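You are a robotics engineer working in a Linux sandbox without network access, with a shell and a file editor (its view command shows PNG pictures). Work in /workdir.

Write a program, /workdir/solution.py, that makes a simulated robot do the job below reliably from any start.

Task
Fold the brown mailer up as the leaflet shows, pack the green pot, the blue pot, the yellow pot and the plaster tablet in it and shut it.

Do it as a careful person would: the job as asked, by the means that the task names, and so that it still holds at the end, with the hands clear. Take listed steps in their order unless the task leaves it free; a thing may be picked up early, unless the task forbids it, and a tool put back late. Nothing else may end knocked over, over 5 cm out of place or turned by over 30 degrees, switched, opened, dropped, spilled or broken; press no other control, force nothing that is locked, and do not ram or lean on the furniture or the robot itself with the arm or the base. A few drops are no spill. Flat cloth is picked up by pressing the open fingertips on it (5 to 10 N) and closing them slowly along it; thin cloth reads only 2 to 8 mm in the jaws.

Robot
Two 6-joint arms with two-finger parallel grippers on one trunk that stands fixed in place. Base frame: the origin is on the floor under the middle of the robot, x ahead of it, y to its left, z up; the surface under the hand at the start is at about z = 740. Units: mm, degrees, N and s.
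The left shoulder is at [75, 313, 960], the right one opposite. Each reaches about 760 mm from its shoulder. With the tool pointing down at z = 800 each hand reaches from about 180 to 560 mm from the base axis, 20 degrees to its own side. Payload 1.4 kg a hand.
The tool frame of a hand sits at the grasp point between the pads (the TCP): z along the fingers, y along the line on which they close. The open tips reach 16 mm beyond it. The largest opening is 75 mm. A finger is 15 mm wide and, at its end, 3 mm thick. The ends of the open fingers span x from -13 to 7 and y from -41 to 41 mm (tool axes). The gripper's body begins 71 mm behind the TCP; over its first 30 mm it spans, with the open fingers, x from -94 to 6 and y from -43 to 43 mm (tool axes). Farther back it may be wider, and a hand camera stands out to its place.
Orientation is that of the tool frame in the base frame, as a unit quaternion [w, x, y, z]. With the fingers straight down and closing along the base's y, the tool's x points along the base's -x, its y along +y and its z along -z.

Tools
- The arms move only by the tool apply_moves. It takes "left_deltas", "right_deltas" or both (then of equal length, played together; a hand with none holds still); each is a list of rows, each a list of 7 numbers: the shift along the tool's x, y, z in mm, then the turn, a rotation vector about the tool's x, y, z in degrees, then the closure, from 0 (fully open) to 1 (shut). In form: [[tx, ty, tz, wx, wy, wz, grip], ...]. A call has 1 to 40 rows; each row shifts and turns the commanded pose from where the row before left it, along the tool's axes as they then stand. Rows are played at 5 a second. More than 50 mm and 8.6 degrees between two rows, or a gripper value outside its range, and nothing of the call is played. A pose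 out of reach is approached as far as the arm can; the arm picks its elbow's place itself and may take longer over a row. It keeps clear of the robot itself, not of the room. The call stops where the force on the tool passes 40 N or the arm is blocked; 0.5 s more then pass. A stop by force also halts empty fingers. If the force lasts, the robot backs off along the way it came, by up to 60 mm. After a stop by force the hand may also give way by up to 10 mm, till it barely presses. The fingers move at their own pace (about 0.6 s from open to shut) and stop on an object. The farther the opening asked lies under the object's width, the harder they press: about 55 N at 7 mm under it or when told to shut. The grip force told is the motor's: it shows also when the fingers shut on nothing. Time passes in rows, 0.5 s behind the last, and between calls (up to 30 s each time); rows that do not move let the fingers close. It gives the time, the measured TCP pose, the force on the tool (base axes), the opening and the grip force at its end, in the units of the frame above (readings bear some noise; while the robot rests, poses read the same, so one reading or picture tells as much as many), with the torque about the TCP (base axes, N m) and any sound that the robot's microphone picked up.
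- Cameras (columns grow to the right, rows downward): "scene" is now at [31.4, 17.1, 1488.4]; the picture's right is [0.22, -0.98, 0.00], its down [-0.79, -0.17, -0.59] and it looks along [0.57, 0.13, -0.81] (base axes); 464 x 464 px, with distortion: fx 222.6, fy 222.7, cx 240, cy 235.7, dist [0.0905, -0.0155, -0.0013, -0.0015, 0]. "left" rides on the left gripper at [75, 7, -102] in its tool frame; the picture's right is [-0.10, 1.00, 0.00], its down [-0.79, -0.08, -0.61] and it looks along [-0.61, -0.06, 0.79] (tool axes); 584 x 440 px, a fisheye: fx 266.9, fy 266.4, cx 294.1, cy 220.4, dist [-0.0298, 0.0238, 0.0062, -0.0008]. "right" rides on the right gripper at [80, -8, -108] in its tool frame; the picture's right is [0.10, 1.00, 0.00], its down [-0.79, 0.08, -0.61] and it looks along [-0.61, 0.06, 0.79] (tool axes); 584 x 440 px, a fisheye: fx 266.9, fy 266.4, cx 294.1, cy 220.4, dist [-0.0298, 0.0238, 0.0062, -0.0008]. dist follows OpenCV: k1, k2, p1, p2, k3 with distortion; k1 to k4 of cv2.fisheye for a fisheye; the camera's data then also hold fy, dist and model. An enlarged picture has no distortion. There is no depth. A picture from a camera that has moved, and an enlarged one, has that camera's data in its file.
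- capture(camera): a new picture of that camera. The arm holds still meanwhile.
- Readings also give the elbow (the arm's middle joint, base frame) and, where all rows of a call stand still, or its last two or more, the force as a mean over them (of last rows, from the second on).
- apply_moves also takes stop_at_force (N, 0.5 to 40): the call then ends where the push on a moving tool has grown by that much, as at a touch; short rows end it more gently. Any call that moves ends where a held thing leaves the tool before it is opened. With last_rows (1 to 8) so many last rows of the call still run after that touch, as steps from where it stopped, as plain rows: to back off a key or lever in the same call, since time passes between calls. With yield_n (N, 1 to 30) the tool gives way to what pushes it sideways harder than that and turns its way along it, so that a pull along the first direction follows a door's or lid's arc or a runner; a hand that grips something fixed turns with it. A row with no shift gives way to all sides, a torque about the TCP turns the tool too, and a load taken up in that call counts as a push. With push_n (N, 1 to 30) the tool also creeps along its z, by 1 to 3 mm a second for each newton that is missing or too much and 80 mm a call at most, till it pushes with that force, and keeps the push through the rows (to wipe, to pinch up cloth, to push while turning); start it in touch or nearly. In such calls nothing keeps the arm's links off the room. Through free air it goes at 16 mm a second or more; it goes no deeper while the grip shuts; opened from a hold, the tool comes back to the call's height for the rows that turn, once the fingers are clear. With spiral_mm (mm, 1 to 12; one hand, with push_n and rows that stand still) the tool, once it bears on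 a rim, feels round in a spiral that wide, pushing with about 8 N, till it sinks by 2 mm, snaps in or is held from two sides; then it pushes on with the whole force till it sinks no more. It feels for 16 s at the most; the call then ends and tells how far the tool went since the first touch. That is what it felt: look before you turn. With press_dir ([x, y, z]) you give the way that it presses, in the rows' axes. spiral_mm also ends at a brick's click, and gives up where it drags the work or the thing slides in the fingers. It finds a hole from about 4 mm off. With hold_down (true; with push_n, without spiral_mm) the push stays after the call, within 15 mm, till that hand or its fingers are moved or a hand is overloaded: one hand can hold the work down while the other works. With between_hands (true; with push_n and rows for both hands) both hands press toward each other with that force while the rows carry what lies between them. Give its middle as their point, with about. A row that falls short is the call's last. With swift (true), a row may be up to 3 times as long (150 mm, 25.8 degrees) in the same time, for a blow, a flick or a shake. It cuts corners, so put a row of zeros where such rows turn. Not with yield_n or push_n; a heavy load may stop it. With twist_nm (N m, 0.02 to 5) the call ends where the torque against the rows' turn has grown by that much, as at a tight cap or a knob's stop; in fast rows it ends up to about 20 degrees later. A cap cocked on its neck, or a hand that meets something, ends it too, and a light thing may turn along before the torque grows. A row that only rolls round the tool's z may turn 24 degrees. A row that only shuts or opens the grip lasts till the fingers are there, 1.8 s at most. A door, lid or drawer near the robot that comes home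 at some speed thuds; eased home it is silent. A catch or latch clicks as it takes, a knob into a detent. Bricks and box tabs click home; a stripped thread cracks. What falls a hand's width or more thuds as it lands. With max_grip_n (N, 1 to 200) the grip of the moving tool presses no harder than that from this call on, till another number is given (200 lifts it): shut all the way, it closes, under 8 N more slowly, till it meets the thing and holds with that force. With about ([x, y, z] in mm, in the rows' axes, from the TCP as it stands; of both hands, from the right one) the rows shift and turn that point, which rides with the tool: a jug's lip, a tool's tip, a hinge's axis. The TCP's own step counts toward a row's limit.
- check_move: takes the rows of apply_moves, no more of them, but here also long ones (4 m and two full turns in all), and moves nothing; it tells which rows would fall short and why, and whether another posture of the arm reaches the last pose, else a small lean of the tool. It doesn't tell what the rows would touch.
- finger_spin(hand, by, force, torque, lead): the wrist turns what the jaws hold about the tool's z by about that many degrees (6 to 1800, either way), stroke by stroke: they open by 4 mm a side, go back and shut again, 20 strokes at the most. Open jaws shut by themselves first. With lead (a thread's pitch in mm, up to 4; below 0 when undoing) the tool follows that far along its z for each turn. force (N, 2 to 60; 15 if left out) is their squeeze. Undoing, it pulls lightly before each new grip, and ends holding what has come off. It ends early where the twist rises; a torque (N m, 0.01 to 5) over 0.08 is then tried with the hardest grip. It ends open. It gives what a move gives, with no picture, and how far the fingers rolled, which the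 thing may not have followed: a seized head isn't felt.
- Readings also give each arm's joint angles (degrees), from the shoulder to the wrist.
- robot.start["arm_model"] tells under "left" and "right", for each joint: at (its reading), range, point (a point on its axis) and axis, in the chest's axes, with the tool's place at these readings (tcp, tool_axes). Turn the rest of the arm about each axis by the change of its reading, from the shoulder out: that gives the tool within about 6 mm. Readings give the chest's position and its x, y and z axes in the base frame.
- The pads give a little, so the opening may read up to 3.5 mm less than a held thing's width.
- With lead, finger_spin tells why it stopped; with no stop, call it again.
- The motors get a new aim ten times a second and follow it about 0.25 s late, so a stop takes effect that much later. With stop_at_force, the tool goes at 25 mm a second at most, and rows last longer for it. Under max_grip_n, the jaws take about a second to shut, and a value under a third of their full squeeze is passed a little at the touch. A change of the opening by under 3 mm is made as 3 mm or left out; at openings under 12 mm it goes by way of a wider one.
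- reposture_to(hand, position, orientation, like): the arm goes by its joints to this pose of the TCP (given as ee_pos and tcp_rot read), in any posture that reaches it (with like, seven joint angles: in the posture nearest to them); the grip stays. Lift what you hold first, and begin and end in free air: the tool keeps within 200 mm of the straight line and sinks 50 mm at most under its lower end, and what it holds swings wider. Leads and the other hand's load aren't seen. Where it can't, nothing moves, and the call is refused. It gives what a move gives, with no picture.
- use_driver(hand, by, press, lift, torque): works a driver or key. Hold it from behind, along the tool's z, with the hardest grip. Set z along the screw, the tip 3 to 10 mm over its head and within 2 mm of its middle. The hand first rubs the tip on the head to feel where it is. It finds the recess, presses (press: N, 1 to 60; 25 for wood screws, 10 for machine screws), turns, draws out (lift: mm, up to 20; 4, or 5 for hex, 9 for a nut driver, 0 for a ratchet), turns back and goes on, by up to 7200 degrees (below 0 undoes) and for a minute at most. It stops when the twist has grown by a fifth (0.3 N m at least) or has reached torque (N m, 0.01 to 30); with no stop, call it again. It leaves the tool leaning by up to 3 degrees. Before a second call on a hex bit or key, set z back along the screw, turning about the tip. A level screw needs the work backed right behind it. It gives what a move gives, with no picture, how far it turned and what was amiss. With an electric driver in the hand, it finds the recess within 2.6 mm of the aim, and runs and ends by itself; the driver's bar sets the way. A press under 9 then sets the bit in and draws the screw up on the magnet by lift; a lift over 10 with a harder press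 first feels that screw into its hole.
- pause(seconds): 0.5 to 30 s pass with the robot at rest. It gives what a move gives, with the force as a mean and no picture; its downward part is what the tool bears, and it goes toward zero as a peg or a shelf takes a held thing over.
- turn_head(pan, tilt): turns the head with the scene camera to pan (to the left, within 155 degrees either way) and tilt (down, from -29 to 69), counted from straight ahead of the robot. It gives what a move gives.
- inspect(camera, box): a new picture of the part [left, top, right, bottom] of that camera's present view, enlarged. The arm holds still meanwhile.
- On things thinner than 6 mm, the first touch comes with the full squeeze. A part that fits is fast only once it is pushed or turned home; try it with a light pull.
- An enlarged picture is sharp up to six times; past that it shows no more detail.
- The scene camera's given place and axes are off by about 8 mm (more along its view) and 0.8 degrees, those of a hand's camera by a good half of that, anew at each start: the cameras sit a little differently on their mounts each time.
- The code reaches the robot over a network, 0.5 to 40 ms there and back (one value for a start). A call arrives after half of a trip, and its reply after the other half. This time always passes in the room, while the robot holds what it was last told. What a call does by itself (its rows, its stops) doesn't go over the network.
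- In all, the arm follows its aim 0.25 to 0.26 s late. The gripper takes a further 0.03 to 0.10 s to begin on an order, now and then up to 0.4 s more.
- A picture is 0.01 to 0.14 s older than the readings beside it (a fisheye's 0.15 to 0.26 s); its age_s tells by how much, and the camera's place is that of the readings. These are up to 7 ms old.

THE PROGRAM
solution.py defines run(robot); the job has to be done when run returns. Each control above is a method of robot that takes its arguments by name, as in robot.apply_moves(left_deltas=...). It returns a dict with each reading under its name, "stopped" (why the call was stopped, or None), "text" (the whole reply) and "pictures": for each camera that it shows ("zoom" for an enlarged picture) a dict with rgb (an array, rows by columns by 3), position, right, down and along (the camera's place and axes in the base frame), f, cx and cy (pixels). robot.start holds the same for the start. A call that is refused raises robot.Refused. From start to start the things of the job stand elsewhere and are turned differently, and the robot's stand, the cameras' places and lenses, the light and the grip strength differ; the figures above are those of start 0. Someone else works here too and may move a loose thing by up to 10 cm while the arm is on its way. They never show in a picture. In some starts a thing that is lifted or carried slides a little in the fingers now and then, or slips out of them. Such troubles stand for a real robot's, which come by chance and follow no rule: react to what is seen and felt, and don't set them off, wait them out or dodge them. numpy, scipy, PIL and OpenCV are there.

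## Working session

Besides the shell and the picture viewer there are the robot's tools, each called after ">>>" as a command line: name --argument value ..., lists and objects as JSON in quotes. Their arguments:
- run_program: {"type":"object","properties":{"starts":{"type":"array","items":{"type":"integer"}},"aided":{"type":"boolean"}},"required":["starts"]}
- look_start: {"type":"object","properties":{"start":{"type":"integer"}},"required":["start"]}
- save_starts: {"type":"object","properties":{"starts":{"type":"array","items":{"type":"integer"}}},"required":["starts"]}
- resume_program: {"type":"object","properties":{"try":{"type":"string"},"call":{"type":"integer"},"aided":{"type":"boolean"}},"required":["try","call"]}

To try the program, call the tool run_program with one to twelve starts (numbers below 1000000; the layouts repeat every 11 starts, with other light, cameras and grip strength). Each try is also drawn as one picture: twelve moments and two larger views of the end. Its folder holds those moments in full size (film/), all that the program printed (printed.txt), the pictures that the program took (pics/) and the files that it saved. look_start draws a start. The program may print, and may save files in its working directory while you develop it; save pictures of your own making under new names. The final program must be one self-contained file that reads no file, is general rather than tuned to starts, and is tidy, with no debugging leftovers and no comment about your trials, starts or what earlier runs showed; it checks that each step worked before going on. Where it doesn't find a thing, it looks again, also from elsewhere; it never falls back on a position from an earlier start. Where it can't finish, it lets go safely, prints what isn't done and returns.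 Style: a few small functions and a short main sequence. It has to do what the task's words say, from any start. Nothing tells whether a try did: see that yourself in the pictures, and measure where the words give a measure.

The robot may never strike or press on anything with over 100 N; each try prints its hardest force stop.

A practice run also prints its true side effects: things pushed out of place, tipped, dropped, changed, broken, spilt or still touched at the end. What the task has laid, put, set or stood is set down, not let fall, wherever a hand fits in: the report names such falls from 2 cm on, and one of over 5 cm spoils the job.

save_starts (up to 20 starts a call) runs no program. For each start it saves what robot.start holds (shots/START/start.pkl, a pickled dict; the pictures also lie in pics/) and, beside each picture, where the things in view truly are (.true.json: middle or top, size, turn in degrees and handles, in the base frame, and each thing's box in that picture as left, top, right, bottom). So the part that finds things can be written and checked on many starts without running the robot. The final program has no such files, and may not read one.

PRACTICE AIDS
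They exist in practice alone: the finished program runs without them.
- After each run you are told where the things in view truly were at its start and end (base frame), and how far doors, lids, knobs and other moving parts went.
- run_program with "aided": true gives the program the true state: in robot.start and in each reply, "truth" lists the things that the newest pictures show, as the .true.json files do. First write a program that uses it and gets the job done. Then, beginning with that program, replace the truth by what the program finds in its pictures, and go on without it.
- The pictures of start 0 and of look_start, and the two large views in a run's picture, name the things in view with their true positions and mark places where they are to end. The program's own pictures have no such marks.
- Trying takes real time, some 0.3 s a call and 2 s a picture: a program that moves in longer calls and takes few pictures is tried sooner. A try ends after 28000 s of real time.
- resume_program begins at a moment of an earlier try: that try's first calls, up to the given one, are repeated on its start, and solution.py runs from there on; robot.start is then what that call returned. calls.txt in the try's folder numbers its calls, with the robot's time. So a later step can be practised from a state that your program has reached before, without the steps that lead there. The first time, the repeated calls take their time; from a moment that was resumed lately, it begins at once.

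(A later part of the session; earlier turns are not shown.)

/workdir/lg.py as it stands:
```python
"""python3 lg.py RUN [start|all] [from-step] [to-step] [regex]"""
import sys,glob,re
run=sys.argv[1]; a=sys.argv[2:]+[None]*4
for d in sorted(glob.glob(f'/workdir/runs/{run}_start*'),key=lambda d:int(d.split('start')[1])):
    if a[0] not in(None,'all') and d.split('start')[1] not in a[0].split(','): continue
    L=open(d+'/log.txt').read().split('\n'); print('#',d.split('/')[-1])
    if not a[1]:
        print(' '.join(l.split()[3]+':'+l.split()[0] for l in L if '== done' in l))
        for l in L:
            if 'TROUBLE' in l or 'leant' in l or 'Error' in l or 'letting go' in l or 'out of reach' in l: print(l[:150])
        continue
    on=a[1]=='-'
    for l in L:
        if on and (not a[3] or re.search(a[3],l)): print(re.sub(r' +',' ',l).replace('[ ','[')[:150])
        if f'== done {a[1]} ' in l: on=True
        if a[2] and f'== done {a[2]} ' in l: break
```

>>> run_program --starts '[0,3,4,8,9,10,7]' --aided true

```text
start 0: the program ran to its end; ended at 506 s after 267 calls; force stops 0; side effects: none; picture: runs/074_start0/film.png
truly, at the start (base frame, mm): brown mailer middle [416.0, 61.0, 741.0], turned -94.0 degrees; green pot middle [593.0, 257.0, 754.0], turned 108.0 degrees; brown mailer inside top [420.0, 60.0, 743.0], turned -94.0 degrees; blue pot middle [528.0, 335.0, 754.0], turned 101.0 degrees; yellow pot middle [586.0, -125.0, 754.0], turned 15.0 degrees; plaster tablet middle [559.0, -211.0, 750.0], turned -95.0 degrees; tall blue weir middle [500.0, -400.0, 784.0], turned -90.0 degrees; middle yellow weir middle [500.0, -440.0, 779.0], turned -90.0 degrees; trap lid middle [388.0, -595.0, 753.0], turned -90.0 degrees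; low green weir middle [500.0, -360.0, 774.0], turned -90.0 degrees; trap tank middle [570.0, -609.0, 792.0], turned -90.0 degrees; brown mailer left inner wall middle [428.0, 246.0, 741.0], turned to 0.0 degrees (shut 90.0, open 0.0); brown mailer right inner wall middle [404.0, -125.0, 741.0], turned to 0.0 degrees (shut 90.0, open 0.0); brown mailer left wall top middle [426.0, 218.0, 741.0], turned to 0.0 degrees (shut 90.0, open 0.0); plate middle [680.0, 690.0, 831.0], turned 90.0 degrees; brown mailer left front ear middle [351.0, 186.0, 741.0], turned to -0.0 degrees (shut 90.0, open 0.0)
truly, at the end (base frame, mm): brown mailer middle [413.0, -276.0, 741.0], turned 4.0 degrees; green pot middle [345.0, -30.0, 754.0], turned 52.0 degrees; brown mailer inside top [412.0, -272.0, 743.0], turned 4.0 degrees; blue pot middle [489.0, 350.0, 754.0], turned 102.0 degrees; yellow pot middle [539.0, -300.0, 754.0], turned 13.0 degrees; plaster tablet middle [568.0, -214.0, 750.0], turned -82.0 degrees; brown mailer left lid wing middle [300.0, -237.0, 840.0], turned to 1.5 degrees (shut 90.0, open 0.0); brown mailer left wall top middle [313.0, -282.0, 793.0], turned to 81.3 degrees (shut 90.0, open 0.0); brown mailer tuck flap middle [410.0, -232.0, 909.0], turned to -0.6 degrees (shut 90.0, open 0.0); brown mailer left inner wall middle [317.0, -282.0, 769.0], turned to 97.8 degrees (shut 90.0, open 0.0); brown mailer left outer wall middle [309.0, -283.0, 767.0], turned to 89.5 degrees (shut 90.0, open 0.0); brown mailer lid middle [410.0, -230.0, 840.0], turned to 1.5 degrees (shut 90.0, open 0.0); brown mailer front wall middle [416.0, -325.0, 767.0], turned to 89.5 degrees (shut 90.0, open 0.0); tall blue weir middle [500.0, -400.0, 784.0], turned -90.0 degrees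; middle yellow weir middle [500.0, -440.0, 779.0], turned -90.0 degrees; low green weir middle [500.0, -360.0, 774.0], turned -90.0 degrees
truly, parts that move: brown mailer left inner wall turns from 90 (shut) to 0 (open) degrees: 0 at the start, 0 to 108.6 on the way, 97.8 at the end; brown mailer right inner wall turns from 90 (shut) to 0 (open) degrees: 0 at the start, 0 to 99.8 on the way, 97.7 at the end; brown mailer left wall top turns from 90 (shut) to 0 (open) degrees: 0 at the start, 0 to 98.3 on the way, 81.3 at the end; brown mailer left front ear turns from 90 (shut) to 0 (open) degrees: -0 at the start, -0 to 172 on the way, 89.4 at the end; brown mailer left outer wall turns from 90 (shut) to 0 (open) degrees: -0 at the start, -1.8 to 90.8 on the way, 89.5 at the end; brown mailer left back ear turns from 90 (shut) to 0 (open) degrees: 0 at the start, -6.3 to 172 on the way, 89.4 at the end; brown mailer left lid wing turns from 90 (shut) to 0 (open) degrees: 0 at the start, 0 to 2.3 on the way, 1.5 at the end; brown mailer back wall turns from 90 (shut) to 0 (open) degrees: -0 at the start, -0.1 to 140.5 on the way, 90.9 at the end
last blue fails blue blue

start 3: the program ran to its end; ended at 351 s after 202 calls; force stops 0; side effects: none; picture: runs/074_start3/film.png
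truly, at the start (base frame, mm): brown mailer middle [546.0, 142.0, 741.0], turned 94.0 degrees; green pot middle [653.0, 344.0, 754.0], turned 71.0 degrees; brown mailer inside top [542.0, 142.0, 743.0], turned 94.0 degrees; blue pot middle [538.0, 375.0, 754.0], turned 69.0 degrees; yellow pot middle [485.0, -148.0, 754.0], turned -66.0 degrees; plaster tablet middle [590.0, -258.0, 750.0], turned 106.0 degrees; brown mailer right lid wing middle [391.0, 241.0, 741.0], turned to 0.0 degrees (shut 90.0, open 0.0); brown mailer tuck flap middle [330.0, 126.0, 741.0], turned to -0.0 degrees (shut 90.0, open 0.0); brown mailer lid middle [399.0, 131.0, 741.0], turned to -0.0 degrees (shut 90.0, open 0.0); trap lid middle [438.0, -595.0, 753.0], turned -90.0 degrees; middle yellow weir middle [550.0, -440.0, 779.0], turned -90.0 degrees; brown mailer right back ear middle [465.0, 257.0, 741.0], turned to 0.0 degrees (shut 90.0, open 0.0); tall blue weir middle [550.0, -400.0, 784.0], turned -90.0 degrees; brown mailer back wall middle [472.0, 136.0, 741.0], turned to -0.0 degrees (shut 90.0, open 0.0); low green weir middle [550.0, -360.0, 774.0], turned -90.0 degrees; brown mailer right outer wall middle [537.0, 270.0, 741.0], turned to -0.0 degrees (shut 90.0, open 0.0)
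truly, at the end (base frame, mm): brown mailer middle [428.0, 45.0, 742.0], turned -107.0 degrees; green pot middle [335.0, 372.0, 754.0], turned 82.0 degrees; brown mailer inside top [432.0, 44.0, 743.0], turned -107.0 degrees; blue pot middle [408.0, 340.0, 754.0], turned 67.0 degrees; yellow pot middle [511.0, -270.0, 754.0], turned -82.0 degrees; plaster tablet middle [590.0, -258.0, 750.0], turned 106.0 degrees; tall blue weir middle [550.0, -400.0, 784.0], turned -90.0 degrees; middle yellow weir middle [550.0, -440.0, 779.0], turned -90.0 degrees; low green weir middle [550.0, -360.0, 774.0], turned -90.0 degrees; brown mailer left front ear middle [394.0, 182.0, 742.0], turned to -0.0 degrees (shut 90.0, open 0.0); trap lid middle [438.0, -595.0, 753.0], turned -90.0 degrees; brown mailer left inner wall middle [483.0, 222.0, 742.0], turned to 0.0 degrees (shut 90.0, open 0.0); brown mailer left wall top middle [475.0, 196.0, 742.0], turned to 0.4 degrees (shut 90.0, open 0.0); brown mailer right inner wall middle [373.0, -133.0, 742.0], turned to 0.1 degrees (shut 90.0, open 0.0); brown mailer left outer wall middle [466.0, 168.0, 742.0], turned to -0.0 degrees (shut 90.0, open 0.0); brown mailer right wall top middle [382.0, -106.0, 742.0], turned to 0.4 degrees (shut 90.0, open 0.0)
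truly, parts that move: brown mailer right lid wing turns from 90 (shut) to 0 (open) degrees: 0 at the start, 0 to 0.2 on the way, 0.2 at the end; brown mailer tuck flap turns from 90 (shut) to 0 (open) degrees: -0 at the start, -0 to 0.1 on the way, -0 at the end; brown mailer lid turns from 90 (shut) to 0 (open) degrees: -0 at the start, -0 to -0 on the way, 0 at the end; brown mailer right back ear turns from 90 (shut) to 0 (open) degrees: 0 at the start, 0 to 0.1 on the way, 0.1 at the end; brown mailer back wall turns from 90 (shut) to 0 (open) degrees: -0 at the start, -0.1 to -0 on the way, -0.1 at the end; brown mailer right outer wall turns from 90 (shut) to 0 (open) degrees: -0 at the start, -0.1 to 0.1 on the way, 0 at the end; brown mailer right inner wall turns from 90 (shut) to 0 (open) degrees: 0 at the start, 0 to 0.1 on the way, 0.1 at the end; brown mailer right wall top turns from 90 (shut) to 0 (open) degrees: 0 at the start, -0.1 to 0.4 on the way, 0.4 at the end
last walls fails walls walls

start 4: the program ran to its end; ended at 307 s after 187 calls; force stops 0; side effects: none; picture: runs/074_start4/film.png
truly, at the start (base frame, mm): brown mailer middle [490.0, 81.0, 741.0], turned -116.0 degrees; green pot middle [663.0, 235.0, 754.0], turned -34.0 degrees; brown mailer inside top [494.0, 79.0, 743.0], turned -116.0 degrees; blue pot middle [499.0, 378.0, 754.0], turned 138.0 degrees; yellow pot middle [496.0, -136.0, 754.0], turned -46.0 degrees; plaster tablet middle [512.0, -251.0, 750.0], turned 88.0 degrees; brown mailer front wall middle [424.0, 114.0, 741.0], turned to 0.0 degrees (shut 90.0, open 0.0); brown mailer left front ear middle [479.0, 222.0, 741.0], turned to -0.0 degrees (shut 90.0, open 0.0); brown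 mailer right front ear middle [371.0, 5.0, 741.0], turned to -0.0 degrees (shut 90.0, open 0.0); brown mailer left outer wall middle [548.0, 196.0, 741.0], turned to -0.0 degrees (shut 90.0, open 0.0); brown mailer left wall top middle [560.0, 222.0, 741.0], turned to 0.0 degrees (shut 90.0, open 0.0); trap lid middle [488.0, -545.0, 753.0], turned -90.0 degrees; brown mailer left inner wall middle [573.0, 247.0, 741.0], turned to 0.0 degrees (shut 90.0, open 0.0); brown mailer right outer wall middle [433.0, -34.0, 741.0], turned to -0.0 degrees (shut 90.0, open 0.0); brown mailer back wall middle [557.0, 48.0, 741.0], turned to -0.0 degrees (shut 90.0, open 0.0); brown mailer left back ear middle [609.0, 157.0, 741.0], turned to 0.0 degrees (shut 90.0, open 0.0)
truly, at the end (base frame, mm): brown mailer middle [484.0, 53.0, 742.0], turned -107.0 degrees; green pot middle [421.0, 355.0, 754.0], turned -19.0 degrees; brown mailer inside top [488.0, 52.0, 743.0], turned -107.0 degrees; blue pot middle [499.0, 378.0, 754.0], turned 138.0 degrees; yellow pot middle [446.0, -311.0, 754.0], turned -69.0 degrees; plaster tablet middle [512.0, -251.0, 750.0], turned 88.0 degrees; trap lid middle [488.0, -545.0, 753.0], turned -90.0 degrees; brown mailer left front ear middle [450.0, 190.0, 742.0], turned to 0.1 degrees (shut 90.0, open 0.0); middle yellow weir middle [600.0, -390.0, 779.0], turned -90.0 degrees; tall blue weir middle [600.0, -350.0, 784.0], turned -90.0 degrees; low green weir middle [600.0, -310.0, 774.0], turned -90.0 degrees; brown mailer right inner wall middle [429.0, -124.0, 742.0], turned to 0.0 degrees (shut 90.0, open 0.0); brown mailer left inner wall middle [539.0, 231.0, 742.0], turned to -0.0 degrees (shut 90.0, open 0.0); brown mailer left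 wall top middle [531.0, 204.0, 742.0], turned to -0.0 degrees (shut 90.0, open 0.0); brown mailer left outer wall middle [522.0, 177.0, 742.0], turned to 0.1 degrees (shut 90.0, open 0.0); brown mailer right wall top middle [437.0, -97.0, 742.0], turned to 0.1 degrees (shut 90.0, open 0.0)
truly, parts that move: brown mailer front wall turns from 90 (shut) to 0 (open) degrees: 0 at the start, 0 to 0 on the way, 0 at the end; brown mailer left front ear turns from 90 (shut) to 0 (open) degrees: -0 at the start, -0 to 0.1 on the way, 0.1 at the end; brown mailer right front ear turns from 90 (shut) to 0 (open) degrees: -0 at the start, -0 to -0 on the way, 0 at the end; brown mailer left outer wall turns from 90 (shut) to 0 (open) degrees: -0 at the start, -0 to 0.1 on the way, 0.1 at the end; brown mailer left wall top turns from 90 (shut) to 0 (open) degrees: 0 at the start, 0 to 0 on the way, -0 at the end; brown mailer left inner wall turns from 90 (shut) to 0 (open) degrees: 0 at the start, 0 to 0 on the way, -0 at the end; brown mailer right outer wall turns from 90 (shut) to 0 (open) degrees: -0 at the start, -0 to -0 on the way, 0 at the end; brown mailer back wall turns from 90 (shut) to 0 (open) degrees: -0 at the start, -0 to -0 on the way, 0 at the end
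last walls fails walls walls

start 8: the program ran to its end; ended at 326 s after 202 calls; force stops 0; side effects: none; picture: runs/074_start8/film.png
truly, at the start (base frame, mm): brown mailer middle [362.0, 94.0, 741.0], turned -127.0 degrees; green pot middle [274.0, 293.0, 754.0], turned 148.0 degrees; brown mailer inside top [365.0, 92.0, 743.0], turned -127.0 degrees; blue pot middle [394.0, 297.0, 754.0], turned 88.0 degrees; yellow pot middle [589.0, -264.0, 754.0], turned 10.0 degrees; plaster tablet middle [337.0, -213.0, 750.0], turned 156.0 degrees; brown mailer right wall top middle [267.0, -33.0, 741.0], turned to 0.0 degrees (shut 90.0, open 0.0); brown mailer right inner wall middle [251.0, -55.0, 741.0], turned to 0.0 degrees (shut 90.0, open 0.0); brown mailer right outer wall middle [285.0, -9.0, 741.0], turned to -0.0 degrees (shut 90.0, open 0.0); brown mailer right back ear middle [348.0, -47.0, 741.0], turned to 0.0 degrees (shut 90.0, open 0.0); brown mailer right front ear middle [231.0, 41.0, 741.0], turned to -0.0 degrees (shut 90.0, open 0.0); brown mailer left front ear middle [375.0, 235.0, 741.0], turned to -0.0 degrees (shut 90.0, open 0.0); brown mailer right lid wing middle [415.0, -83.0, 741.0], turned to 0.0 degrees (shut 90.0, open 0.0); brown mailer front wall middle [302.0, 138.0, 741.0], turned to 0.0 degrees (shut 90.0, open 0.0); brown mailer back wall middle [422.0, 50.0, 741.0], turned to -0.0 degrees (shut 90.0, open 0.0); brown mailer left outer wall middle [439.0, 198.0, 741.0], turned to -0.0 degrees (shut 90.0, open 0.0)
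truly, at the end (base frame, mm): brown mailer middle [389.0, 36.0, 742.0], turned -109.0 degrees; green pot middle [274.0, 293.0, 754.0], turned 148.0 degrees; brown mailer inside top [393.0, 35.0, 743.0], turned -109.0 degrees; blue pot middle [398.0, 339.0, 754.0], turned 95.0 degrees; yellow pot middle [589.0, -264.0, 754.0], turned 10.0 degrees; plaster tablet middle [329.0, -312.0, 750.0], turned 89.0 degrees; tall blue weir middle [450.0, -400.0, 784.0], turned -90.0 degrees; middle yellow weir middle [450.0, -440.0, 779.0], turned -90.0 degrees; low green weir middle [450.0, -360.0, 774.0], turned -90.0 degrees; trap lid middle [338.0, -595.0, 753.0], turned -90.0 degrees; brown mailer left front ear middle [360.0, 174.0, 742.0], turned to -0.0 degrees (shut 90.0, open 0.0); brown mailer left inner wall middle [450.0, 212.0, 742.0], turned to 0.0 degrees (shut 90.0, open 0.0); brown mailer left wall top middle [441.0, 185.0, 742.0], turned to 0.3 degrees (shut 90.0, open 0.0); brown mailer left outer wall middle [432.0, 158.0, 742.0], turned to -0.0 degrees (shut 90.0, open 0.0); brown mailer right inner wall middle [329.0, -140.0, 742.0], turned to 0.0 degrees (shut 90.0, open 0.0); trap tank middle [520.0, -609.0, 792.0], turned -90.0 degrees
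truly, parts that move: brown mailer right wall top turns from 90 (shut) to 0 (open) degrees: 0 at the start, 0 to 0 on the way, 0 at the end; brown mailer right inner wall turns from 90 (shut) to 0 (open) degrees: 0 at the start, 0 to 0 on the way, 0 at the end; brown mailer right outer wall turns from 90 (shut) to 0 (open) degrees: -0 at the start, -0 to -0 on the way, 0 at the end; brown mailer right back ear turns from 90 (shut) to 0 (open) degrees: 0 at the start, -0.1 to 0 on the way, -0 at the end; brown mailer right front ear turns from 90 (shut) to 0 (open) degrees: -0 at the start, -0 to -0 on the way, 0 at the end; brown mailer left front ear turns from 90 (shut) to 0 (open) degrees: -0 at the start, -0 to -0 on the way, -0 at the end; brown mailer right lid wing turns from 90 (shut) to 0 (open) degrees: 0 at the start, 0 to 0 on the way, 0 at the end; brown mailer front wall turns from 90 (shut) to 0 (open) degrees: 0 at the start, 0 to 0.1 on the way, 0.1 at the end
last walls fails clear walls walls

start 9: the program ran to its end; ended at 110 s after 66 calls; force stops 0; side effects: none; picture: runs/074_start9/film.png
truly, at the start (base frame, mm): brown mailer middle [374.0, 130.0, 741.0], turned -73.0 degrees; green pot middle [277.0, 379.0, 754.0], turned 16.0 degrees; brown mailer inside top [378.0, 131.0, 743.0], turned -73.0 degrees; blue pot middle [415.0, 406.0, 754.0], turned 127.0 degrees; yellow pot middle [312.0, -234.0, 754.0], turned 88.0 degrees; plaster tablet middle [337.0, -110.0, 750.0], turned -118.0 degrees; brown mailer right front ear middle [339.0, -7.0, 741.0], turned to -0.0 degrees (shut 90.0, open 0.0); brown mailer front wall middle [303.0, 109.0, 741.0], turned to 0.0 degrees (shut 90.0, open 0.0); brown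 mailer right outer wall middle [411.0, 6.0, 741.0], turned to -0.0 degrees (shut 90.0, open 0.0); brown mailer right wall top middle [419.0, -21.0, 741.0], turned to 0.0 degrees (shut 90.0, open 0.0); brown mailer right inner wall middle [427.0, -48.0, 741.0], turned to 0.0 degrees (shut 90.0, open 0.0); brown mailer left wall top middle [329.0, 281.0, 741.0], turned to 0.0 degrees (shut 90.0, open 0.0); brown mailer left outer wall middle [337.0, 254.0, 741.0], turned to -0.0 degrees (shut 90.0, open 0.0); brown mailer left front ear middle [269.0, 225.0, 741.0], turned to -0.0 degrees (shut 90.0, open 0.0); brown mailer left inner wall middle [321.0, 308.0, 741.0], turned to 0.0 degrees (shut 90.0, open 0.0); brown mailer left back ear middle [409.0, 267.0, 741.0], turned to 0.0 degrees (shut 90.0, open 0.0)
truly, at the end (base frame, mm): brown mailer middle [374.0, 130.0, 741.0], turned -73.0 degrees; green pot middle [277.0, 379.0, 754.0], turned 16.0 degrees; brown mailer inside top [378.0, 131.0, 743.0], turned -73.0 degrees; blue pot middle [415.0, 406.0, 754.0], turned 127.0 degrees; yellow pot middle [312.0, -244.0, 754.0], turned 80.0 degrees; plaster tablet middle [337.0, -110.0, 750.0], turned -118.0 degrees; brown mailer left inner wall middle [321.0, 308.0, 741.0], turned to 0.0 degrees (shut 90.0, open 0.0); middle yellow weir middle [450.0, -390.0, 779.0], turned -90.0 degrees; brown mailer left wall top middle [329.0, 281.0, 741.0], turned to 0.0 degrees (shut 90.0, open 0.0); tall blue weir middle [450.0, -350.0, 784.0], turned -90.0 degrees; trap lid middle [338.0, -545.0, 753.0], turned -90.0 degrees; brown mailer left outer wall middle [337.0, 254.0, 741.0], turned to -0.0 degrees (shut 90.0, open 0.0); low green weir middle [450.0, -310.0, 774.0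], turned -90.0 degrees; brown mailer left front ear middle [269.0, 225.0, 741.0], turned to -0.0 degrees (shut 90.0, open 0.0); brown mailer left back ear middle [409.0, 267.0, 741.0], turned to 0.0 degrees (shut 90.0, open 0.0); brown mailer left lid wing middle [484.0, 278.0, 741.0], turned to 0.0 degrees (shut 90.0, open 0.0)
truly, parts that move: brown mailer right front ear turns from 90 (shut) to 0 (open) degrees: -0 at the start, -0 to -0 on the way, -0 at the end; brown mailer front wall turns from 90 (shut) to 0 (open) degrees: 0 at the start, 0 to 0 on the way, 0 at the end; brown mailer right outer wall turns from 90 (shut) to 0 (open) degrees: -0 at the start, -0 to -0 on the way, -0 at the end; brown mailer right wall top turns from 90 (shut) to 0 (open) degrees: 0 at the start, 0 to 0 on the way, 0 at the end; brown mailer right inner wall turns from 90 (shut) to 0 (open) degrees: 0 at the start, 0 to 0 on the way, 0 at the end; brown mailer left wall top turns from 90 (shut) to 0 (open) degrees: 0 at the start, 0 to 0 on the way, 0 at the end; brown mailer left outer wall turns from 90 (shut) to 0 (open) degrees: -0 at the start, -0 to -0 on the way, -0 at the end; brown mailer left front ear turns from 90 (shut) to 0 (open) degrees: -0 at the start, -0 to -0 on the way, -0 at the end
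last clear fails clear clear

start 10: the program ran to its end; ended at 295 s after 168 calls; force stops 1, the hardest at 40 N; side effects: none; picture: runs/074_start10/film.png
truly, at the start (base frame, mm): brown mailer middle [557.0, -10.0, 741.0], turned 61.0 degrees; green pot middle [452.0, 253.0, 754.0], turned 21.0 degrees; brown mailer inside top [553.0, -8.0, 743.0], turned 61.0 degrees; blue pot middle [337.0, 216.0, 754.0], turned 168.0 degrees; yellow pot middle [463.0, -281.0, 754.0], turned 83.0 degrees; plaster tablet middle [375.0, -225.0, 750.0], turned -108.0 degrees; tall blue weir middle [500.0, -500.0, 784.0], turned -90.0 degrees; middle yellow weir middle [500.0, -540.0, 779.0], turned -90.0 degrees; brown mailer tuck flap middle [367.0, 95.0, 741.0], turned to -0.0 degrees (shut 90.0, open 0.0); low green weir middle [500.0, -460.0, 774.0], turned -90.0 degrees; trap lid middle [388.0, -695.0, 753.0], turned -90.0 degrees; brown mailer lid middle [428.0, 61.0, 741.0], turned to -0.0 degrees (shut 90.0, open 0.0); brown mailer right lid wing middle [481.0, 158.0, 741.0], turned to 0.0 degrees (shut 90.0, open 0.0); brown mailer left lid wing middle [374.0, -35.0, 741.0], turned to 0.0 degrees (shut 90.0, open 0.0); brown mailer back wall middle [492.0, 26.0, 741.0], turned to -0.0 degrees (shut 90.0, open 0.0); brown mailer right back ear middle [552.0, 131.0, 741.0], turned to 0.0 degrees (shut 90.0, open 0.0)
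truly, at the end (base frame, mm): brown mailer middle [381.0, -30.0, 742.0], turned -93.0 degrees; green pot middle [452.0, 253.0, 754.0], turned 21.0 degrees; brown mailer inside top [385.0, -30.0, 743.0], turned -93.0 degrees; blue pot middle [329.0, 257.0, 754.0], turned 176.0 degrees; yellow pot middle [511.0, -310.0, 754.0], turned 79.0 degrees; plaster tablet middle [375.0, -370.0, 750.0], turned -104.0 degrees; low green weir middle [500.0, -460.0, 774.0], turned -90.0 degrees; tall blue weir middle [500.0, -500.0, 784.0], turned -90.0 degrees; brown mailer right inner wall middle [372.0, -215.0, 742.0], turned to -0.0 degrees (shut 90.0, open 0.0); middle yellow weir middle [500.0, -540.0, 779.0], turned -90.0 degrees; brown mailer right wall top middle [374.0, -187.0, 742.0], turned to 0.0 degrees (shut 90.0, open 0.0); brown mailer right front ear middle [303.0, -147.0, 742.0], turned to 0.0 degrees (shut 90.0, open 0.0); brown mailer right outer wall middle [375.0, -159.0, 742.0], turned to -0.0 degrees (shut 90.0, open 0.0); brown mailer left inner wall middle [390.0, 156.0, 742.0], turned to 0.1 degrees (shut 90.0, open 0.0); brown mailer left wall top middle [389.0, 128.0, 742.0], turned to -0.2 degrees (shut 90.0, open 0.0); brown mailer right back ear middle [448.0, -154.0, 742.0], turned to 0.1 degrees (shut 90.0, open 0.0)
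truly, parts that move: brown mailer tuck flap turns from 90 (shut) to 0 (open) degrees: -0 at the start, -0 to 0.2 on the way, 0.1 at the end; brown mailer lid turns from 90 (shut) to 0 (open) degrees: -0 at the start, -0.1 to -0 on the way, 0 at the end; brown mailer right lid wing turns from 90 (shut) to 0 (open) degrees: 0 at the start, 0 to 0.1 on the way, 0.1 at the end; brown mailer left lid wing turns from 90 (shut) to 0 (open) degrees: 0 at the start, 0 to 0.1 on the way, 0.1 at the end; brown mailer back wall turns from 90 (shut) to 0 (open) degrees: -0 at the start, -0.1 to -0 on the way, -0 at the end; brown mailer right back ear turns from 90 (shut) to 0 (open) degrees: 0 at the start, 0 to 0.1 on the way, 0.1 at the end; brown mailer left inner wall turns from 90 (shut) to 0 (open) degrees: 0 at the start, 0 to 0.4 on the way, 0.1 at the end; brown mailer left wall top turns from 90 (shut) to 0 (open) degrees: 0 at the start, -0.2 to 0.2 on the way, -0.2 at the end
last walls fails walls walls

start 7: the program ran to its end; ended at 117 s after 71 calls; force stops 0; side effects: none; picture: runs/074_start7/film.png
truly, at the start (base frame, mm): brown mailer middle [482.0, 59.0, 741.0], turned 135.0 degrees; green pot middle [510.0, 243.0, 754.0], turned 5.0 degrees; brown mailer inside top [479.0, 57.0, 743.0], turned 135.0 degrees; blue pot middle [625.0, 227.0, 754.0], turned -115.0 degrees; yellow pot middle [387.0, -287.0, 754.0], turned 50.0 degrees; plaster tablet middle [548.0, -275.0, 750.0], turned -179.0 degrees; brown mailer tuck flap middle [329.0, -95.0, 741.0], turned to -0.0 degrees (shut 90.0, open 0.0); brown mailer lid middle [378.0, -46.0, 741.0], turned to -0.0 degrees (shut 90.0, open 0.0); brown mailer right lid wing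 middle [299.0, 31.0, 741.0], turned to 0.0 degrees (shut 90.0, open 0.0); brown mailer back wall middle [429.0, 6.0, 741.0], turned to -0.0 degrees (shut 90.0, open 0.0); brown mailer left lid wing middle [456.0, -123.0, 741.0], turned to 0.0 degrees (shut 90.0, open 0.0); brown mailer right back ear middle [344.0, 92.0, 741.0], turned to 0.0 degrees (shut 90.0, open 0.0); brown mailer left back ear middle [516.0, -78.0, 741.0], turned to 0.0 degrees (shut 90.0, open 0.0); brown mailer right outer wall middle [390.0, 150.0, 741.0], turned to -0.0 degrees (shut 90.0, open 0.0); brown mailer right wall top middle [369.0, 170.0, 741.0], turned to 0.0 degrees (shut 90.0, open 0.0); brown mailer right inner wall middle [349.0, 190.0, 741.0], turned to 0.0 degrees (shut 90.0, open 0.0)
truly, at the end (base frame, mm): brown mailer middle [476.0, 24.0, 742.0], turned 163.0 degrees; green pot middle [510.0, 243.0, 754.0], turned 5.0 degrees; brown mailer inside top [475.0, 20.0, 743.0], turned 163.0 degrees; blue pot middle [625.0, 227.0, 754.0], turned -115.0 degrees; yellow pot middle [391.0, -383.0, 754.0], turned 32.0 degrees; plaster tablet middle [548.0, -275.0, 750.0], turned -179.0 degrees; low green weir middle [550.0, -460.0, 774.0], turned -90.0 degrees; tall blue weir middle [550.0, -500.0, 784.0], turned -90.0 degrees; brown mailer tuck flap middle [412.0, -183.0, 742.0], turned to 0.0 degrees (shut 90.0, open 0.0); middle yellow weir middle [550.0, -540.0, 779.0], turned -90.0 degrees; brown mailer right front ear middle [382.0, 129.0, 742.0], turned to 0.1 degrees (shut 90.0, open 0.0); brown mailer right inner wall middle [298.0, 79.0, 742.0], turned to 0.2 degrees (shut 90.0, open 0.0); brown mailer lid middle [432.0, -117.0, 742.0], turned to -0.0 degrees (shut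 90.0, open 0.0); brown mailer right lid wing middle [327.0, -85.0, 742.0], turned to 0.1 degrees (shut 90.0, open 0.0); trap lid middle [438.0, -695.0, 753.0], turned -90.0 degrees; brown mailer right wall top middle [325.0, 70.0, 742.0], turned to 0.9 degrees (shut 90.0, open 0.0)
truly, parts that move: brown mailer tuck flap turns from 90 (shut) to 0 (open) degrees: -0 at the start, -0 to -0 on the way, 0 at the end; brown mailer lid turns from 90 (shut) to 0 (open) degrees: -0 at the start, -0 to -0 on the way, -0 at the end; brown mailer right lid wing turns from 90 (shut) to 0 (open) degrees: 0 at the start, 0 to 0.1 on the way, 0.1 at the end; brown mailer back wall turns from 90 (shut) to 0 (open) degrees: -0 at the start, -0 to -0 on the way, 0 at the end; brown mailer left lid wing turns from 90 (shut) to 0 (open) degrees: 0 at the start, 0 to 0 on the way, 0 at the end; brown mailer right back ear turns from 90 (shut) to 0 (open) degrees: 0 at the start, 0 to 0 on the way, 0 at the end; brown mailer left back ear turns from 90 (shut) to 0 (open) degrees: 0 at the start, 0 to 0.1 on the way, 0.1 at the end; brown mailer right outer wall turns from 90 (shut) to 0 (open) degrees: -0 at the start, -0.1 to -0 on the way, -0 at the end
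last walls fails walls walls
```

```bash
cd /workdir; python3 lg.py 074
```

```text
# 074_start0
survey:31@65 clear:57@102 walls:95@191 earsR:114@226 side:126@251 earsL:155@310 rollR:176@353 rollL:191@385 straight:205@408 green:223@437
237@456 TROUBLE blue a place is out of reach
238@456 PRINT ('packing the blue pot: a place is out of reach',)
256@488 TROUBLE blue a place is out of reach
257@488 PRINT ('packing the blue pot: a place is out of reach',)
# 074_start3
survey:31@65 clear:74@127
131@237 TROUBLE walls the mailer does not slide
194@339 TROUBLE walls the mailer does not slide
# 074_start4
survey:31@65 clear:61@107
116@194 TROUBLE walls the mailer does not slide
179@294 TROUBLE walls the mailer does not slide
# 074_start7
survey:31@66 clear:48@86
57@101 TROUBLE walls the mailer lies out of reach
58@101 PRINT ('raising the front and back walls: the mailer lies out of reach',)
67@115 TROUBLE walls the mailer lies out of reach
68@115 PRINT ('raising the front and back walls: the mailer lies out of reach',)
# 074_start8
survey:31@66 clear:76@123
41@80 TROUBLE clear stopped in row 10 (right hand): the held thing left the tool; the commanded pose is now th
131@212 TROUBLE walls the mailer does not slide
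194@313 TROUBLE walls the mailer does not slide
# 074_start9
survey:31@66
41@76 TROUBLE clear stopped in row 5 (right hand): the held thing left the tool; the commanded pose is now the
57@95   ! right hand out of reach, approached as far as the arm can row 7 (row 7: the arm would meet the robot's body; short by 4.0 mm and 0.0 degrees
57@95 TROUBLE clear the arms were in each other's way
# 074_start10
survey:31@66 clear:83@136
95@169 TROUBLE walls stopped in row 15 (left hand): the force on the tool passed its limit at 40 N (the reading
160@282 TROUBLE walls the mailer does not slide
```

```bash
cd /workdir; python3 lg.py 074 3 clear walls | head -42; python3 lg.py 074 8 clear walls look | head -8;  python3 lg.py 074 7 clear walls | head -14
```

```text
# 074_start3
75@127 look raise_walls - q0.95 [543 137 94] err [-0.6 0.6 -0.1] 
76@127 look lay_square - q0.96 [542 137 94] err [-0.6 0.6 -0.1] 
77@131 . slide 254 l [-163 -67 55] off [3 -1 0] w0.0 F 2 
78@135 . slide 254 r [-107 205 55] off [2 6 -2] w0.0 F 3 
79@138 . slide 255 l [-149 -53 0] off [-8 -15 5] w0.0 F 10 
79@138 . slide 255 r [-91 193 0] off [-13 17 3] w0.0 F 15 
81@147 . slide 256 l [-19 203 -1] off [0 -9 5] w0.0 F 4 
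81@147 . slide 256 r [-249 -12 -1] off [0 5 2] w0.0 F 11 
82@149 . slide 258 l [-163 -67 55] off [1 0 0] w0.0 F 4 
82@149 . slide 258 r [-107 205 55] off [3 0 -9] w0.0 F 4 
84@149 look lay_square - q0.95* [479 97 165] err [-0.4 0.7 -0.1] 
85@150 . slide 254 l [-163 -67 55] off [-2 -1 -1] w0.0 F 3 
86@152 . slide 254 r [-107 205 55] off [-1 -3 5] w0.0 F 4 
87@155 . slide 255 l [-149 -53 0] off [-14 -12 2] w0.0 F 14 
87@155 . slide 255 r [-91 193 0] off [-12 9 2] w0.0 F 9 
88@157 . slide 256 l [-158 -19 1] off [-7 -8 2] w0.0 F 6 
88@157 . slide 256 r [-125 175 -1] off [17 24 2] w0.0 F 14 
89@159 . slide 258 l [-163 -67 55] off [2 0 1] w0.0 F 5 
89@159 . slide 258 r [-107 205 55] off [3 0 -8] w0.0 F 5 
90@159 look lay_square - q0.97 [475 86 169] err [-0.1 0.4 -0.6] 
91@163 . slide 254 l [163 -67 55] off [2 2 1] w0.0 F 2 
92@166 . slide 254 r [107 205 55] off [3 1 -2] w0.0 F 3 
93@169 . slide 255 l [149 -53 0] off [14 -8 7] w0.0 F 11 
93@169 . slide 255 r [91 193 0] off [17 13 3] w0.0 F 15 
94@177 . slide 256 l [-83 -96 1] off [9 -1 4] w0.0 F 6 
94@177 . slide 256 r [-159 148 -1] off [-1 0 6] w0.0 F 6 
95@178 . slide 258 l [163 -67 55] off [-2 1 -1] w0.0 F 3 
95@178 . slide 258 r [107 205 55] off [0 -2 -4] w0.0 F 7 
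96@178 look lay_square - q0.97 [424 42 -108] err [-0.4 0.3 -0.2] 
97@180 . slide 254 l [163 -67 55] off [-2 0 0] w0.0 F 6 
98@183 . slide 254 r [163 67 55] off [-1 -3 -1] w0.0 F 4 
99@185 . slide 255 l [149 -53 0] off [9 -13 2] w0.0 F 13 
99@185 . slide 255 r [149 53 0] off [11 9 2] w0.0 F 8 
100@188 . slide 256 l [143 -58 0] off [14 -7 2] w0.0 F 9 
100@188 . slide 256 r [142 76 0] off [19 -11 2] w0.0 F 13 
101@190 . slide 258 l [163 -67 55] off [0 0 -1] w0.0 F 3 
101@190 . slide 258 r [163 67 55] off [2 -2 -2] w0.0 F 5 
102@190 look lay_square - q0.98 [424 42 -108] err [-0.5 0.3 -0.2] 
103@191 . slide 254 l [163 -67 55] off [-2 2 -2] w0.0 F 3 
104@192 . slide 254 r [163 67 55] off [1 -2 -1] w0.0 F 5 
105@195 . slide 255 l [149 -53 0] off [9 -13 2] w0.0 F 13 
# 074_start8
77@123 look raise_walls - q0.97 [358 106 -125] err [-0.2 -0. -0. ] 
78@123 look lay_square - q0.97 [358 106 -125] err [-0.2 -0. -0. ] 
84@138 look lay_square - q0.98 [387 48 -107] err [0.2 -0.6 -0.5] 
90@148 look lay_square - q0.97 [387 48 -107] err [0.1 -0.5 -0.5] 
96@157 look lay_square - q0.98 [387 48 -107] err [0.1 -0.5 -0.5] 
102@166 look lay_square - q0.98 [387 48 -107] err [0.1 -0.5 -0.5] 
108@175 look lay_square - q0.98 [387 48 -107] err [0.2 -0.5 -0.5] 
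# 074_start7
49@86 look raise_walls - q0.95 [471 64 136] err [-0.2 0.1 -0. ] 
50@86 look lay_square - q0.95 [471 64 136] err [-0.3 0.1 -0. ] 
51@89 . slide 254 l [-163 -67 55] off [-4 0 -2] w0.0 F 5 
52@92 . slide 254 r [-107 205 55] off [4 2 -1] w0.0 F 2 
53@95 . slide 255 l [-149 -53 0] off [-16 -11 2] w0.0 F 10 
53@95 . slide 255 r [-91 193 0] off [-9 12 2] w0.0 F 13 
54@100 . slide 256 l [-99 84 0] off [-12 -25 6] w0.0 F 11 
54@100 . slide 256 r [-243 106 0] off [46 54 1] w0.0 F 19 
55@101 . slide 258 l [-163 -67 55] off [2 -6 0] w0.0 F 3 
55@101 . slide 258 r [-107 205 55] off [3 -5 -7] w0.0 F 4 
57@101 look lay_square - q0.98* [466 28 163] err [-0. -0.5 -0.5] 
57@101 TROUBLE walls the mailer lies out of reach
58@101 PRINT ('raising the front and back walls: the mailer lies out of reach',)Exception ignored on flushing sys.stdout:
BrokenPipeError: [Errno 32] Broken pipe
```

```bash
cd /workdir; python3 lg.py 074 0 earsL | head -100
```

```text
# 074_start0
156@311 . bear_on_ears 223 r [54 -57 27] off [-2 0 1] w2.6 F 10 F79
157@313 . bear_on_ears 224 l [76 2 100] off [-3 -2 -1] w43.6 F 4 
159@313 look bear_on_ears l q0.76 [430 34 -89] err [2.6 1.7 -0.6] F78 B64? Lfe99 Lbe99 Rfe97 Rbe101 Rout40/46
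160@316 . bear_on_ears 226 l [76 2 46] off [-5 -5 5] w43.3 F 10 Lbe106
161@319 . bear_on_ears 227 l [76 2 36] off [-5 -4 1] w13.0 F 17 F92 B89 Lfe103
161@319 . bear_on_ears 227 r [53 -52 27] off [-2 3 1] w2.6 F 8 
162@320 . bear_on_ears 229 l [76 2 36] off [-6 -5 1] w13.0 F 16 
163@320 . release 49 r [53 -53 27] off [-3 4 3] w2.5 F 7 
164@324 . release 50 r [160 -46 143] off [-1 -2 -2] w29.5 F 8 
165@330 . release 52 r [431 -151 200] off [-1 -1 0] w75.0 F 5 
166@331 . bear_on_ears 231 l [76 2 36] off [-8 -4 6] w19.2 F 9 F89 B85 Lfe106 Lbe110
167@335 . roll_right 254 r [235 -12 55] off [-1 -2 -2] w0.0 F 3 
169@335 look roll_right r q0.84 [430 35 -89] err [0.6 1.1 0.1] F87 B85 Lfe99/106 Lbe99/110 Rfe100? Rbe99? Rout45?
170@340 . roll_side 240 r [96 -12 78] off [5 5 0] w61.8 F 7 Rout91 Rtop11 Rin7
171@343 . roll_side 241 r [86 -12 13] off [-5 6 5] w24.2 F 5 Rfe92 Rbe91 Rtop97 Rin61
172@346 . roll_side 242 r [98 -12 13] off [-5 7 5] w22.2 F 6 Rfe89 Rbe89 Rout89 Rin64
173@348 ! heard click
173@348 . roll_side 245 r [99 -12 13] off [0 5 0] w10.0 F 13 Lfe109 Lbe112 Rtop81 Rin100
174@350 . roll_side 246 r [99 -12 13] off [1 8 3] w8.9 F 5 
175@352 . roll_right 257 l [69 -2 120] off [-4 -2 3] w35.0 F 3 
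176@353 == done rollR 12:49:46
177@358 . roll_left 268 l [260 -12 60] off [-2 -2 -1] w0.0 F 3 B88
179@358 look roll_left l q0.93 [431 39 -88] err [3.4 1.5 -0.2] F86 B88 Lfe100? Lbe99? Rfe90 Rbe90 Rout91 Rtop83 Rin98
180@360 . roll_left 275 r [106 -15 16] off [-2 6 3] w8.9 F 3 
181@363 . roll_left 276 l [190 -12 30] off [-2 -3 -1] w0.0 F 4 
182@364 . roll_left 277 r [103 -15 16] off [0 2 1] w8.9 F 12 Lout13 Ltop9 Lin8
183@368 . roll_side 240 l [96 -12 78] off [3 -1 -2] w61.6 F 6 Lfe99 Lbe99 Lout91 Lin5
184@371 . roll_side 241 l [86 -12 13] off [-10 6 7] w24.2 F 5 Lfe92 Lbe92 Ltop98 Lin60
185@374 . roll_side 242 l [98 -12 13] off [-10 6 7] w22.0 F 5 Lfe89 Lbe89 Lout89 Lin63
186@376 . roll_side 245 l [99 -12 13] off [-5 5 4] w12.5 F 10 Lfe91 Lbe91 Ltop69 Lin109
187@377 ! heard click
187@377 . roll_side 245 l [99 -12 13] off [-3 4 3] w15.6 F 16 Ltop82 Lin99
188@379 . roll_side 246 l [99 -12 13] off [-4 6 3] w8.9 F 6 Lfe89 Lbe89
189@381 . roll_left 280 l [95 -7 101] off [0 -1 0] w25.7 F 6 
190@384 . roll_left 280 r [104 -14 101] off [3 1 -2] w26.5 F 4 
191@385 == done rollL 12:51:14
192@385 look straighten - q1.05 [430 34 -89] err [2.8 0.7 -0.2] F87? B89? Lfe90 Lbe90? Lout89 Ltop81 Lin97 Rfe90 Rbe90? Rout91 Rtop83 Rin98
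193@385 look hold_front - q1.03 [430 34 -89] err [3. -0.3 -0.2] F87? B89? Lfe90 Lbe90? Lout98/90 Ltop82 Lin98 Rfe90 Rbe90? Rout91 Rtop83 Rin98
194@390 . hold_front 64 l [75 -53 126] off [-1 -2 0] w35.8 F 4 lid-2
196@390 look hold_front l q0.91 [427 33 -89] err [0.4 -0.6 -0.3] F89? B88? Lfe90 Lbe90? Lout89? Ltop85/81 Lin98? Rfe90 Rbe90 Rout90 Rtop81 Rin100
197@394 . hold_front 67 l [55 -50 23] off [-1 -3 -1] w2.2 F 3 
198@396 . hold_front 69 l [55 -51 23] off [0 -3 -1] w2.2 F 8 
199@396 look hold_front - q1.03 [427 32 -89] err [1.9 -1.5 -0.1] F83/87 B89? Lfe90 Lbe90? Lout89 Ltop85/81 Lin98 Rfe90 Rbe90? Rout90 Rtop81 Rin100
200@398 . straighten 15 l [50 -78 23] off [1 4 0] w2.2 F 8 
201@399 . release 49 l [56 -52 22] off [1 3 0] w2.2 F 5 
202@402 . release 50 l [184 -52 127] off [-2 -2 0] w30.1 F 3 
203@406 . release 52 l [375 -110 200] off [-1 -1 4] w74.9 F 4 
204@406 look straighten - q1.03 [408 31 -88] err [2.8 1. 0.2] F89 B88 Lfe91? Lbe91? Lout90? Ltop83? Lin97? Rfe90 Rbe90 Rout90 Rtop81 Rin100
205@408 == done straight 12:52:05
206@411 . search 75 r [426 -135 199] off [-1 0 -2] w75.0 F 4 
209@415 . pick 118 l [216 190 120] off [-3 -3 2] w74.9 F 9 
211@416 . pick 127 l [217 192 50] off [-4 -1 1] w74.9 F 5 
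213@418 . pick 128 l [217 192 7] off [-4 -1 2] w74.9 F 2 
214@420 . pick 129 l [217 192 7] off [-2 -3 -3] w34.6 F 4 
215@424 . carry 148 l [188 -25 43] off [-2 1 1] w34.6 F 7 B90 lid2 Lwing2
216@426 . pack 30 l [60 -14 71] off [0 -4 0] w34.6 F 10 
219@426 look pack l q0.82* [378 -80 -60] err [1.2 -0.6 -0.4] F87 B93 Lfe92 Lbe91 Lout88 Ltop83 Lin97 Rfe92? Rbe89? Rout91? Rtop76? Rin95?
220@432 . pack 33 l [60 -4 5] off [2 -6 -1] w34.6 F 5 
221@434 . pack 35 l [61 -10 79] off [2 -2 -2] w44.5 F 3 
222@436 . pack 36 l [171 -40 109] off [0 -2 0] w44.5 F 7 
223@437 == done green 12:53:04
224@441 . search 75 l [462 161 197] off [1 -3 1] w75.0 F 3 
227@444 . pick 118 l [287 332 116] off [-1 -1 1] w75.0 F 7 
229@445 . pick 127 l [288 333 46] off [0 -2 1] w75.0 F 2 
231@447 . pick 128 l [290 333 3] off [0 -2 1] w75.0 F 2 
232@450 . pick 129 l [290 333 3] off [0 -3 -1] w34.7 F 4 
233@454 . carry 148 l [188 -25 45] off [2 -3 -2] w34.7 F 2 
234@456 . pack 30 l [11 -14 73] off [1 -3 0] w34.7 F 11 
237@456 look pack l q0.32* [438 -225 -26] err [5.4 3.2 -0. ] F82/90 B84/91 Lfe96/89 Lbe89 Lout78/90 Ltop83 Lin97 Rfe92? Rbe89? Rout90? Rtop75? Rin95?
237@456 . pack 33 l [135 98 73] off [3 -2 0] w34.7 F 11 
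237@456 TROUBLE blue a place is out of reach
238@456 PRINT ('packing the blue pot: a place is out of reach',)
240@458 . put_back 10 l [137 97 75] off [3 -1 -1] w34.7 F 2 
241@462 . carry 148 l [171 541 75] off [3 -2 0] w34.7 F 8 
242@465 . set_down 153 l [171 541 4] off [2 -2 0] w34.7 F 4 
243@468 . set_down 155 l [173 539 94] off [2 -2 -4] w56.5 F 5 
244@471 . withdraw 137 l [194 526 207] off [0 -1 1] w74.5 F 13 
245@473 . withdraw 138 l [408 496 200] off [2 -2 0] w74.5 F 7 
247@474 look attempt - q0.85 [430 -232 -27] err [-2.6 -3.8 -0.6] F95/90 B86? lid7/2 Lfe96/89 Lbe89? Lout88 Ltop84/81 Lin97 Rfe92? Rbe89? Rout91? Rtop7
250@477 . pick 118 l [172 546 120] off [0 -1 0] w74.5 F 7 
252@478 . pick 127 l [171 549 50] off [1 1 0] w74.5 F 3 
254@480 . pick 128 l [172 550 7] off [1 0 0] w74.5 F 2 
255@483 . pick 129 l [172 550 7] off [2 0 -2] w34.4 F 3 
256@488 . carry 148 l [187 -25 43] off [1 0 -1] w34.4 F 12 
256@488 . pack 30 l [152 -20 71] off [36 -5 -29] w34.4 F 12 
256@488 TROUBLE blue a place is out of reach
257@488 PRINT ('packing the blue pot: a place is out of reach',)
259@490 . put_back 10 l [188 -25 72] off [37 -6 -32] w34.4 F 8 
260@494 . carry 148 l [173 550 75] off [42 -9 -25] w34.4 F 10 
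261@498 . set_down 153 l [173 550 4] off [35 -3 -1] w34.4 F 16 
262@500 . set_down 155 l [209 546 92] off [40 -11 -25] w56.2 F 3 
263@503 . withdraw 137 l [268 523 184] off [40 -11 -24] w75.0 F 4 
264@505 . withdraw 138 l [409 501 201] off [42 -11 -27] w75.0 F 4 
267@506 look attempt - q0.69* [408 -279 3] err [-0.6 -1. -0.5] F92 B71? lid38/2 Lfe96/89 Lbe89 Lout89 Ltop85/81 Lin97 Rfe93? Rbe90? Rout90? Rtop70? Ri
```

```bash
cd /workdir; ls runs/074_start0/pics | grep png | tr '\n' ' ' | tail -c 700; echo; sed -n 208,222p runs/074_start0/calls.txt | cut -c1-200; cat mont.py
```

```text
ng 138_right.png 139_zoom.png 142_right.png 143_zoom.png 152_right.png 153_zoom.png 158_zoom.png 161_right.png 162_zoom.png 165_zoom.png 167_left.png 168_zoom.png 174_left.png 175_zoom.png 177_left.png 178_zoom.png 184_left.png 185_zoom.png 189_left.png 190_zoom.png 200_right.png 202_zoom.png 212_left.png 213_zoom.png 227_zoom.png 228_zoom.png 230_left.png 231_zoom.png 234_zoom.png 240_zoom.png 243_zoom.png 244_zoom.png 246_left.png 248_left.png 254_left.png 255_zoom.png 256_scene.png 262_zoom.png 263_zoom.png 265_left.png 267_left.png 273_left.png 274_zoom.png 275_scene.png 276_zoom.png 285_zoom.png 286_zoom.png 287_zoom.png 289_left.png 291_left.png 296_zoom.png 305_zoom.png 306_scene.png 
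208 410.9 s inspect
209 414.7 s apply_moves
210 415.1 s capture
211 416.2 s apply_moves
212 416.6 s capture
213 418.1 s apply_moves
214 420.5 s apply_moves
215 423.8 s apply_moves
216 425.6 s apply_moves
217 425.9 s capture
218 425.9 s inspect
219 426.1 s capture
220 432.0 s apply_moves
221 434.5 s apply_moves
222 435.9 s apply_moves
import sys
from PIL import Image, ImageDraw
def mont(files,out,cols=3,scale=1.0):
    ims=[Image.open(f).convert('RGB') for f in files]
    ims=[i.resize((int(i.width*scale),int(i.height*scale)),Image.LANCZOS) for i in ims]
    w=max(i.width for i in ims);h=max(i.height for i in ims)
    rows=(len(ims)+cols-1)//cols
    W=Image.new('RGB',(w*cols,h*rows))
    for k,i in enumerate(ims):
        ImageDraw.Draw(i).text((3,3),files[k].split('/')[-1],fill=(255,255,0))
        W.paste(i,((k%cols)*w,(k//cols)*h))
    W.save(out)
if __name__=='__main__':
    mont(sys.argv[4:],sys.argv[1],int(sys.argv[2]),float(sys.argv[3]))
```

```bash
cd /workdir; p=runs/074_start0/pics; python3 mont.py m.png 3 0.7 $p/243_zoom.png $p/244_zoom.png $p/246_left.png $p/248_left.png $p/254_left.png $p/255_zoom.png
```

```text
(no output)
```

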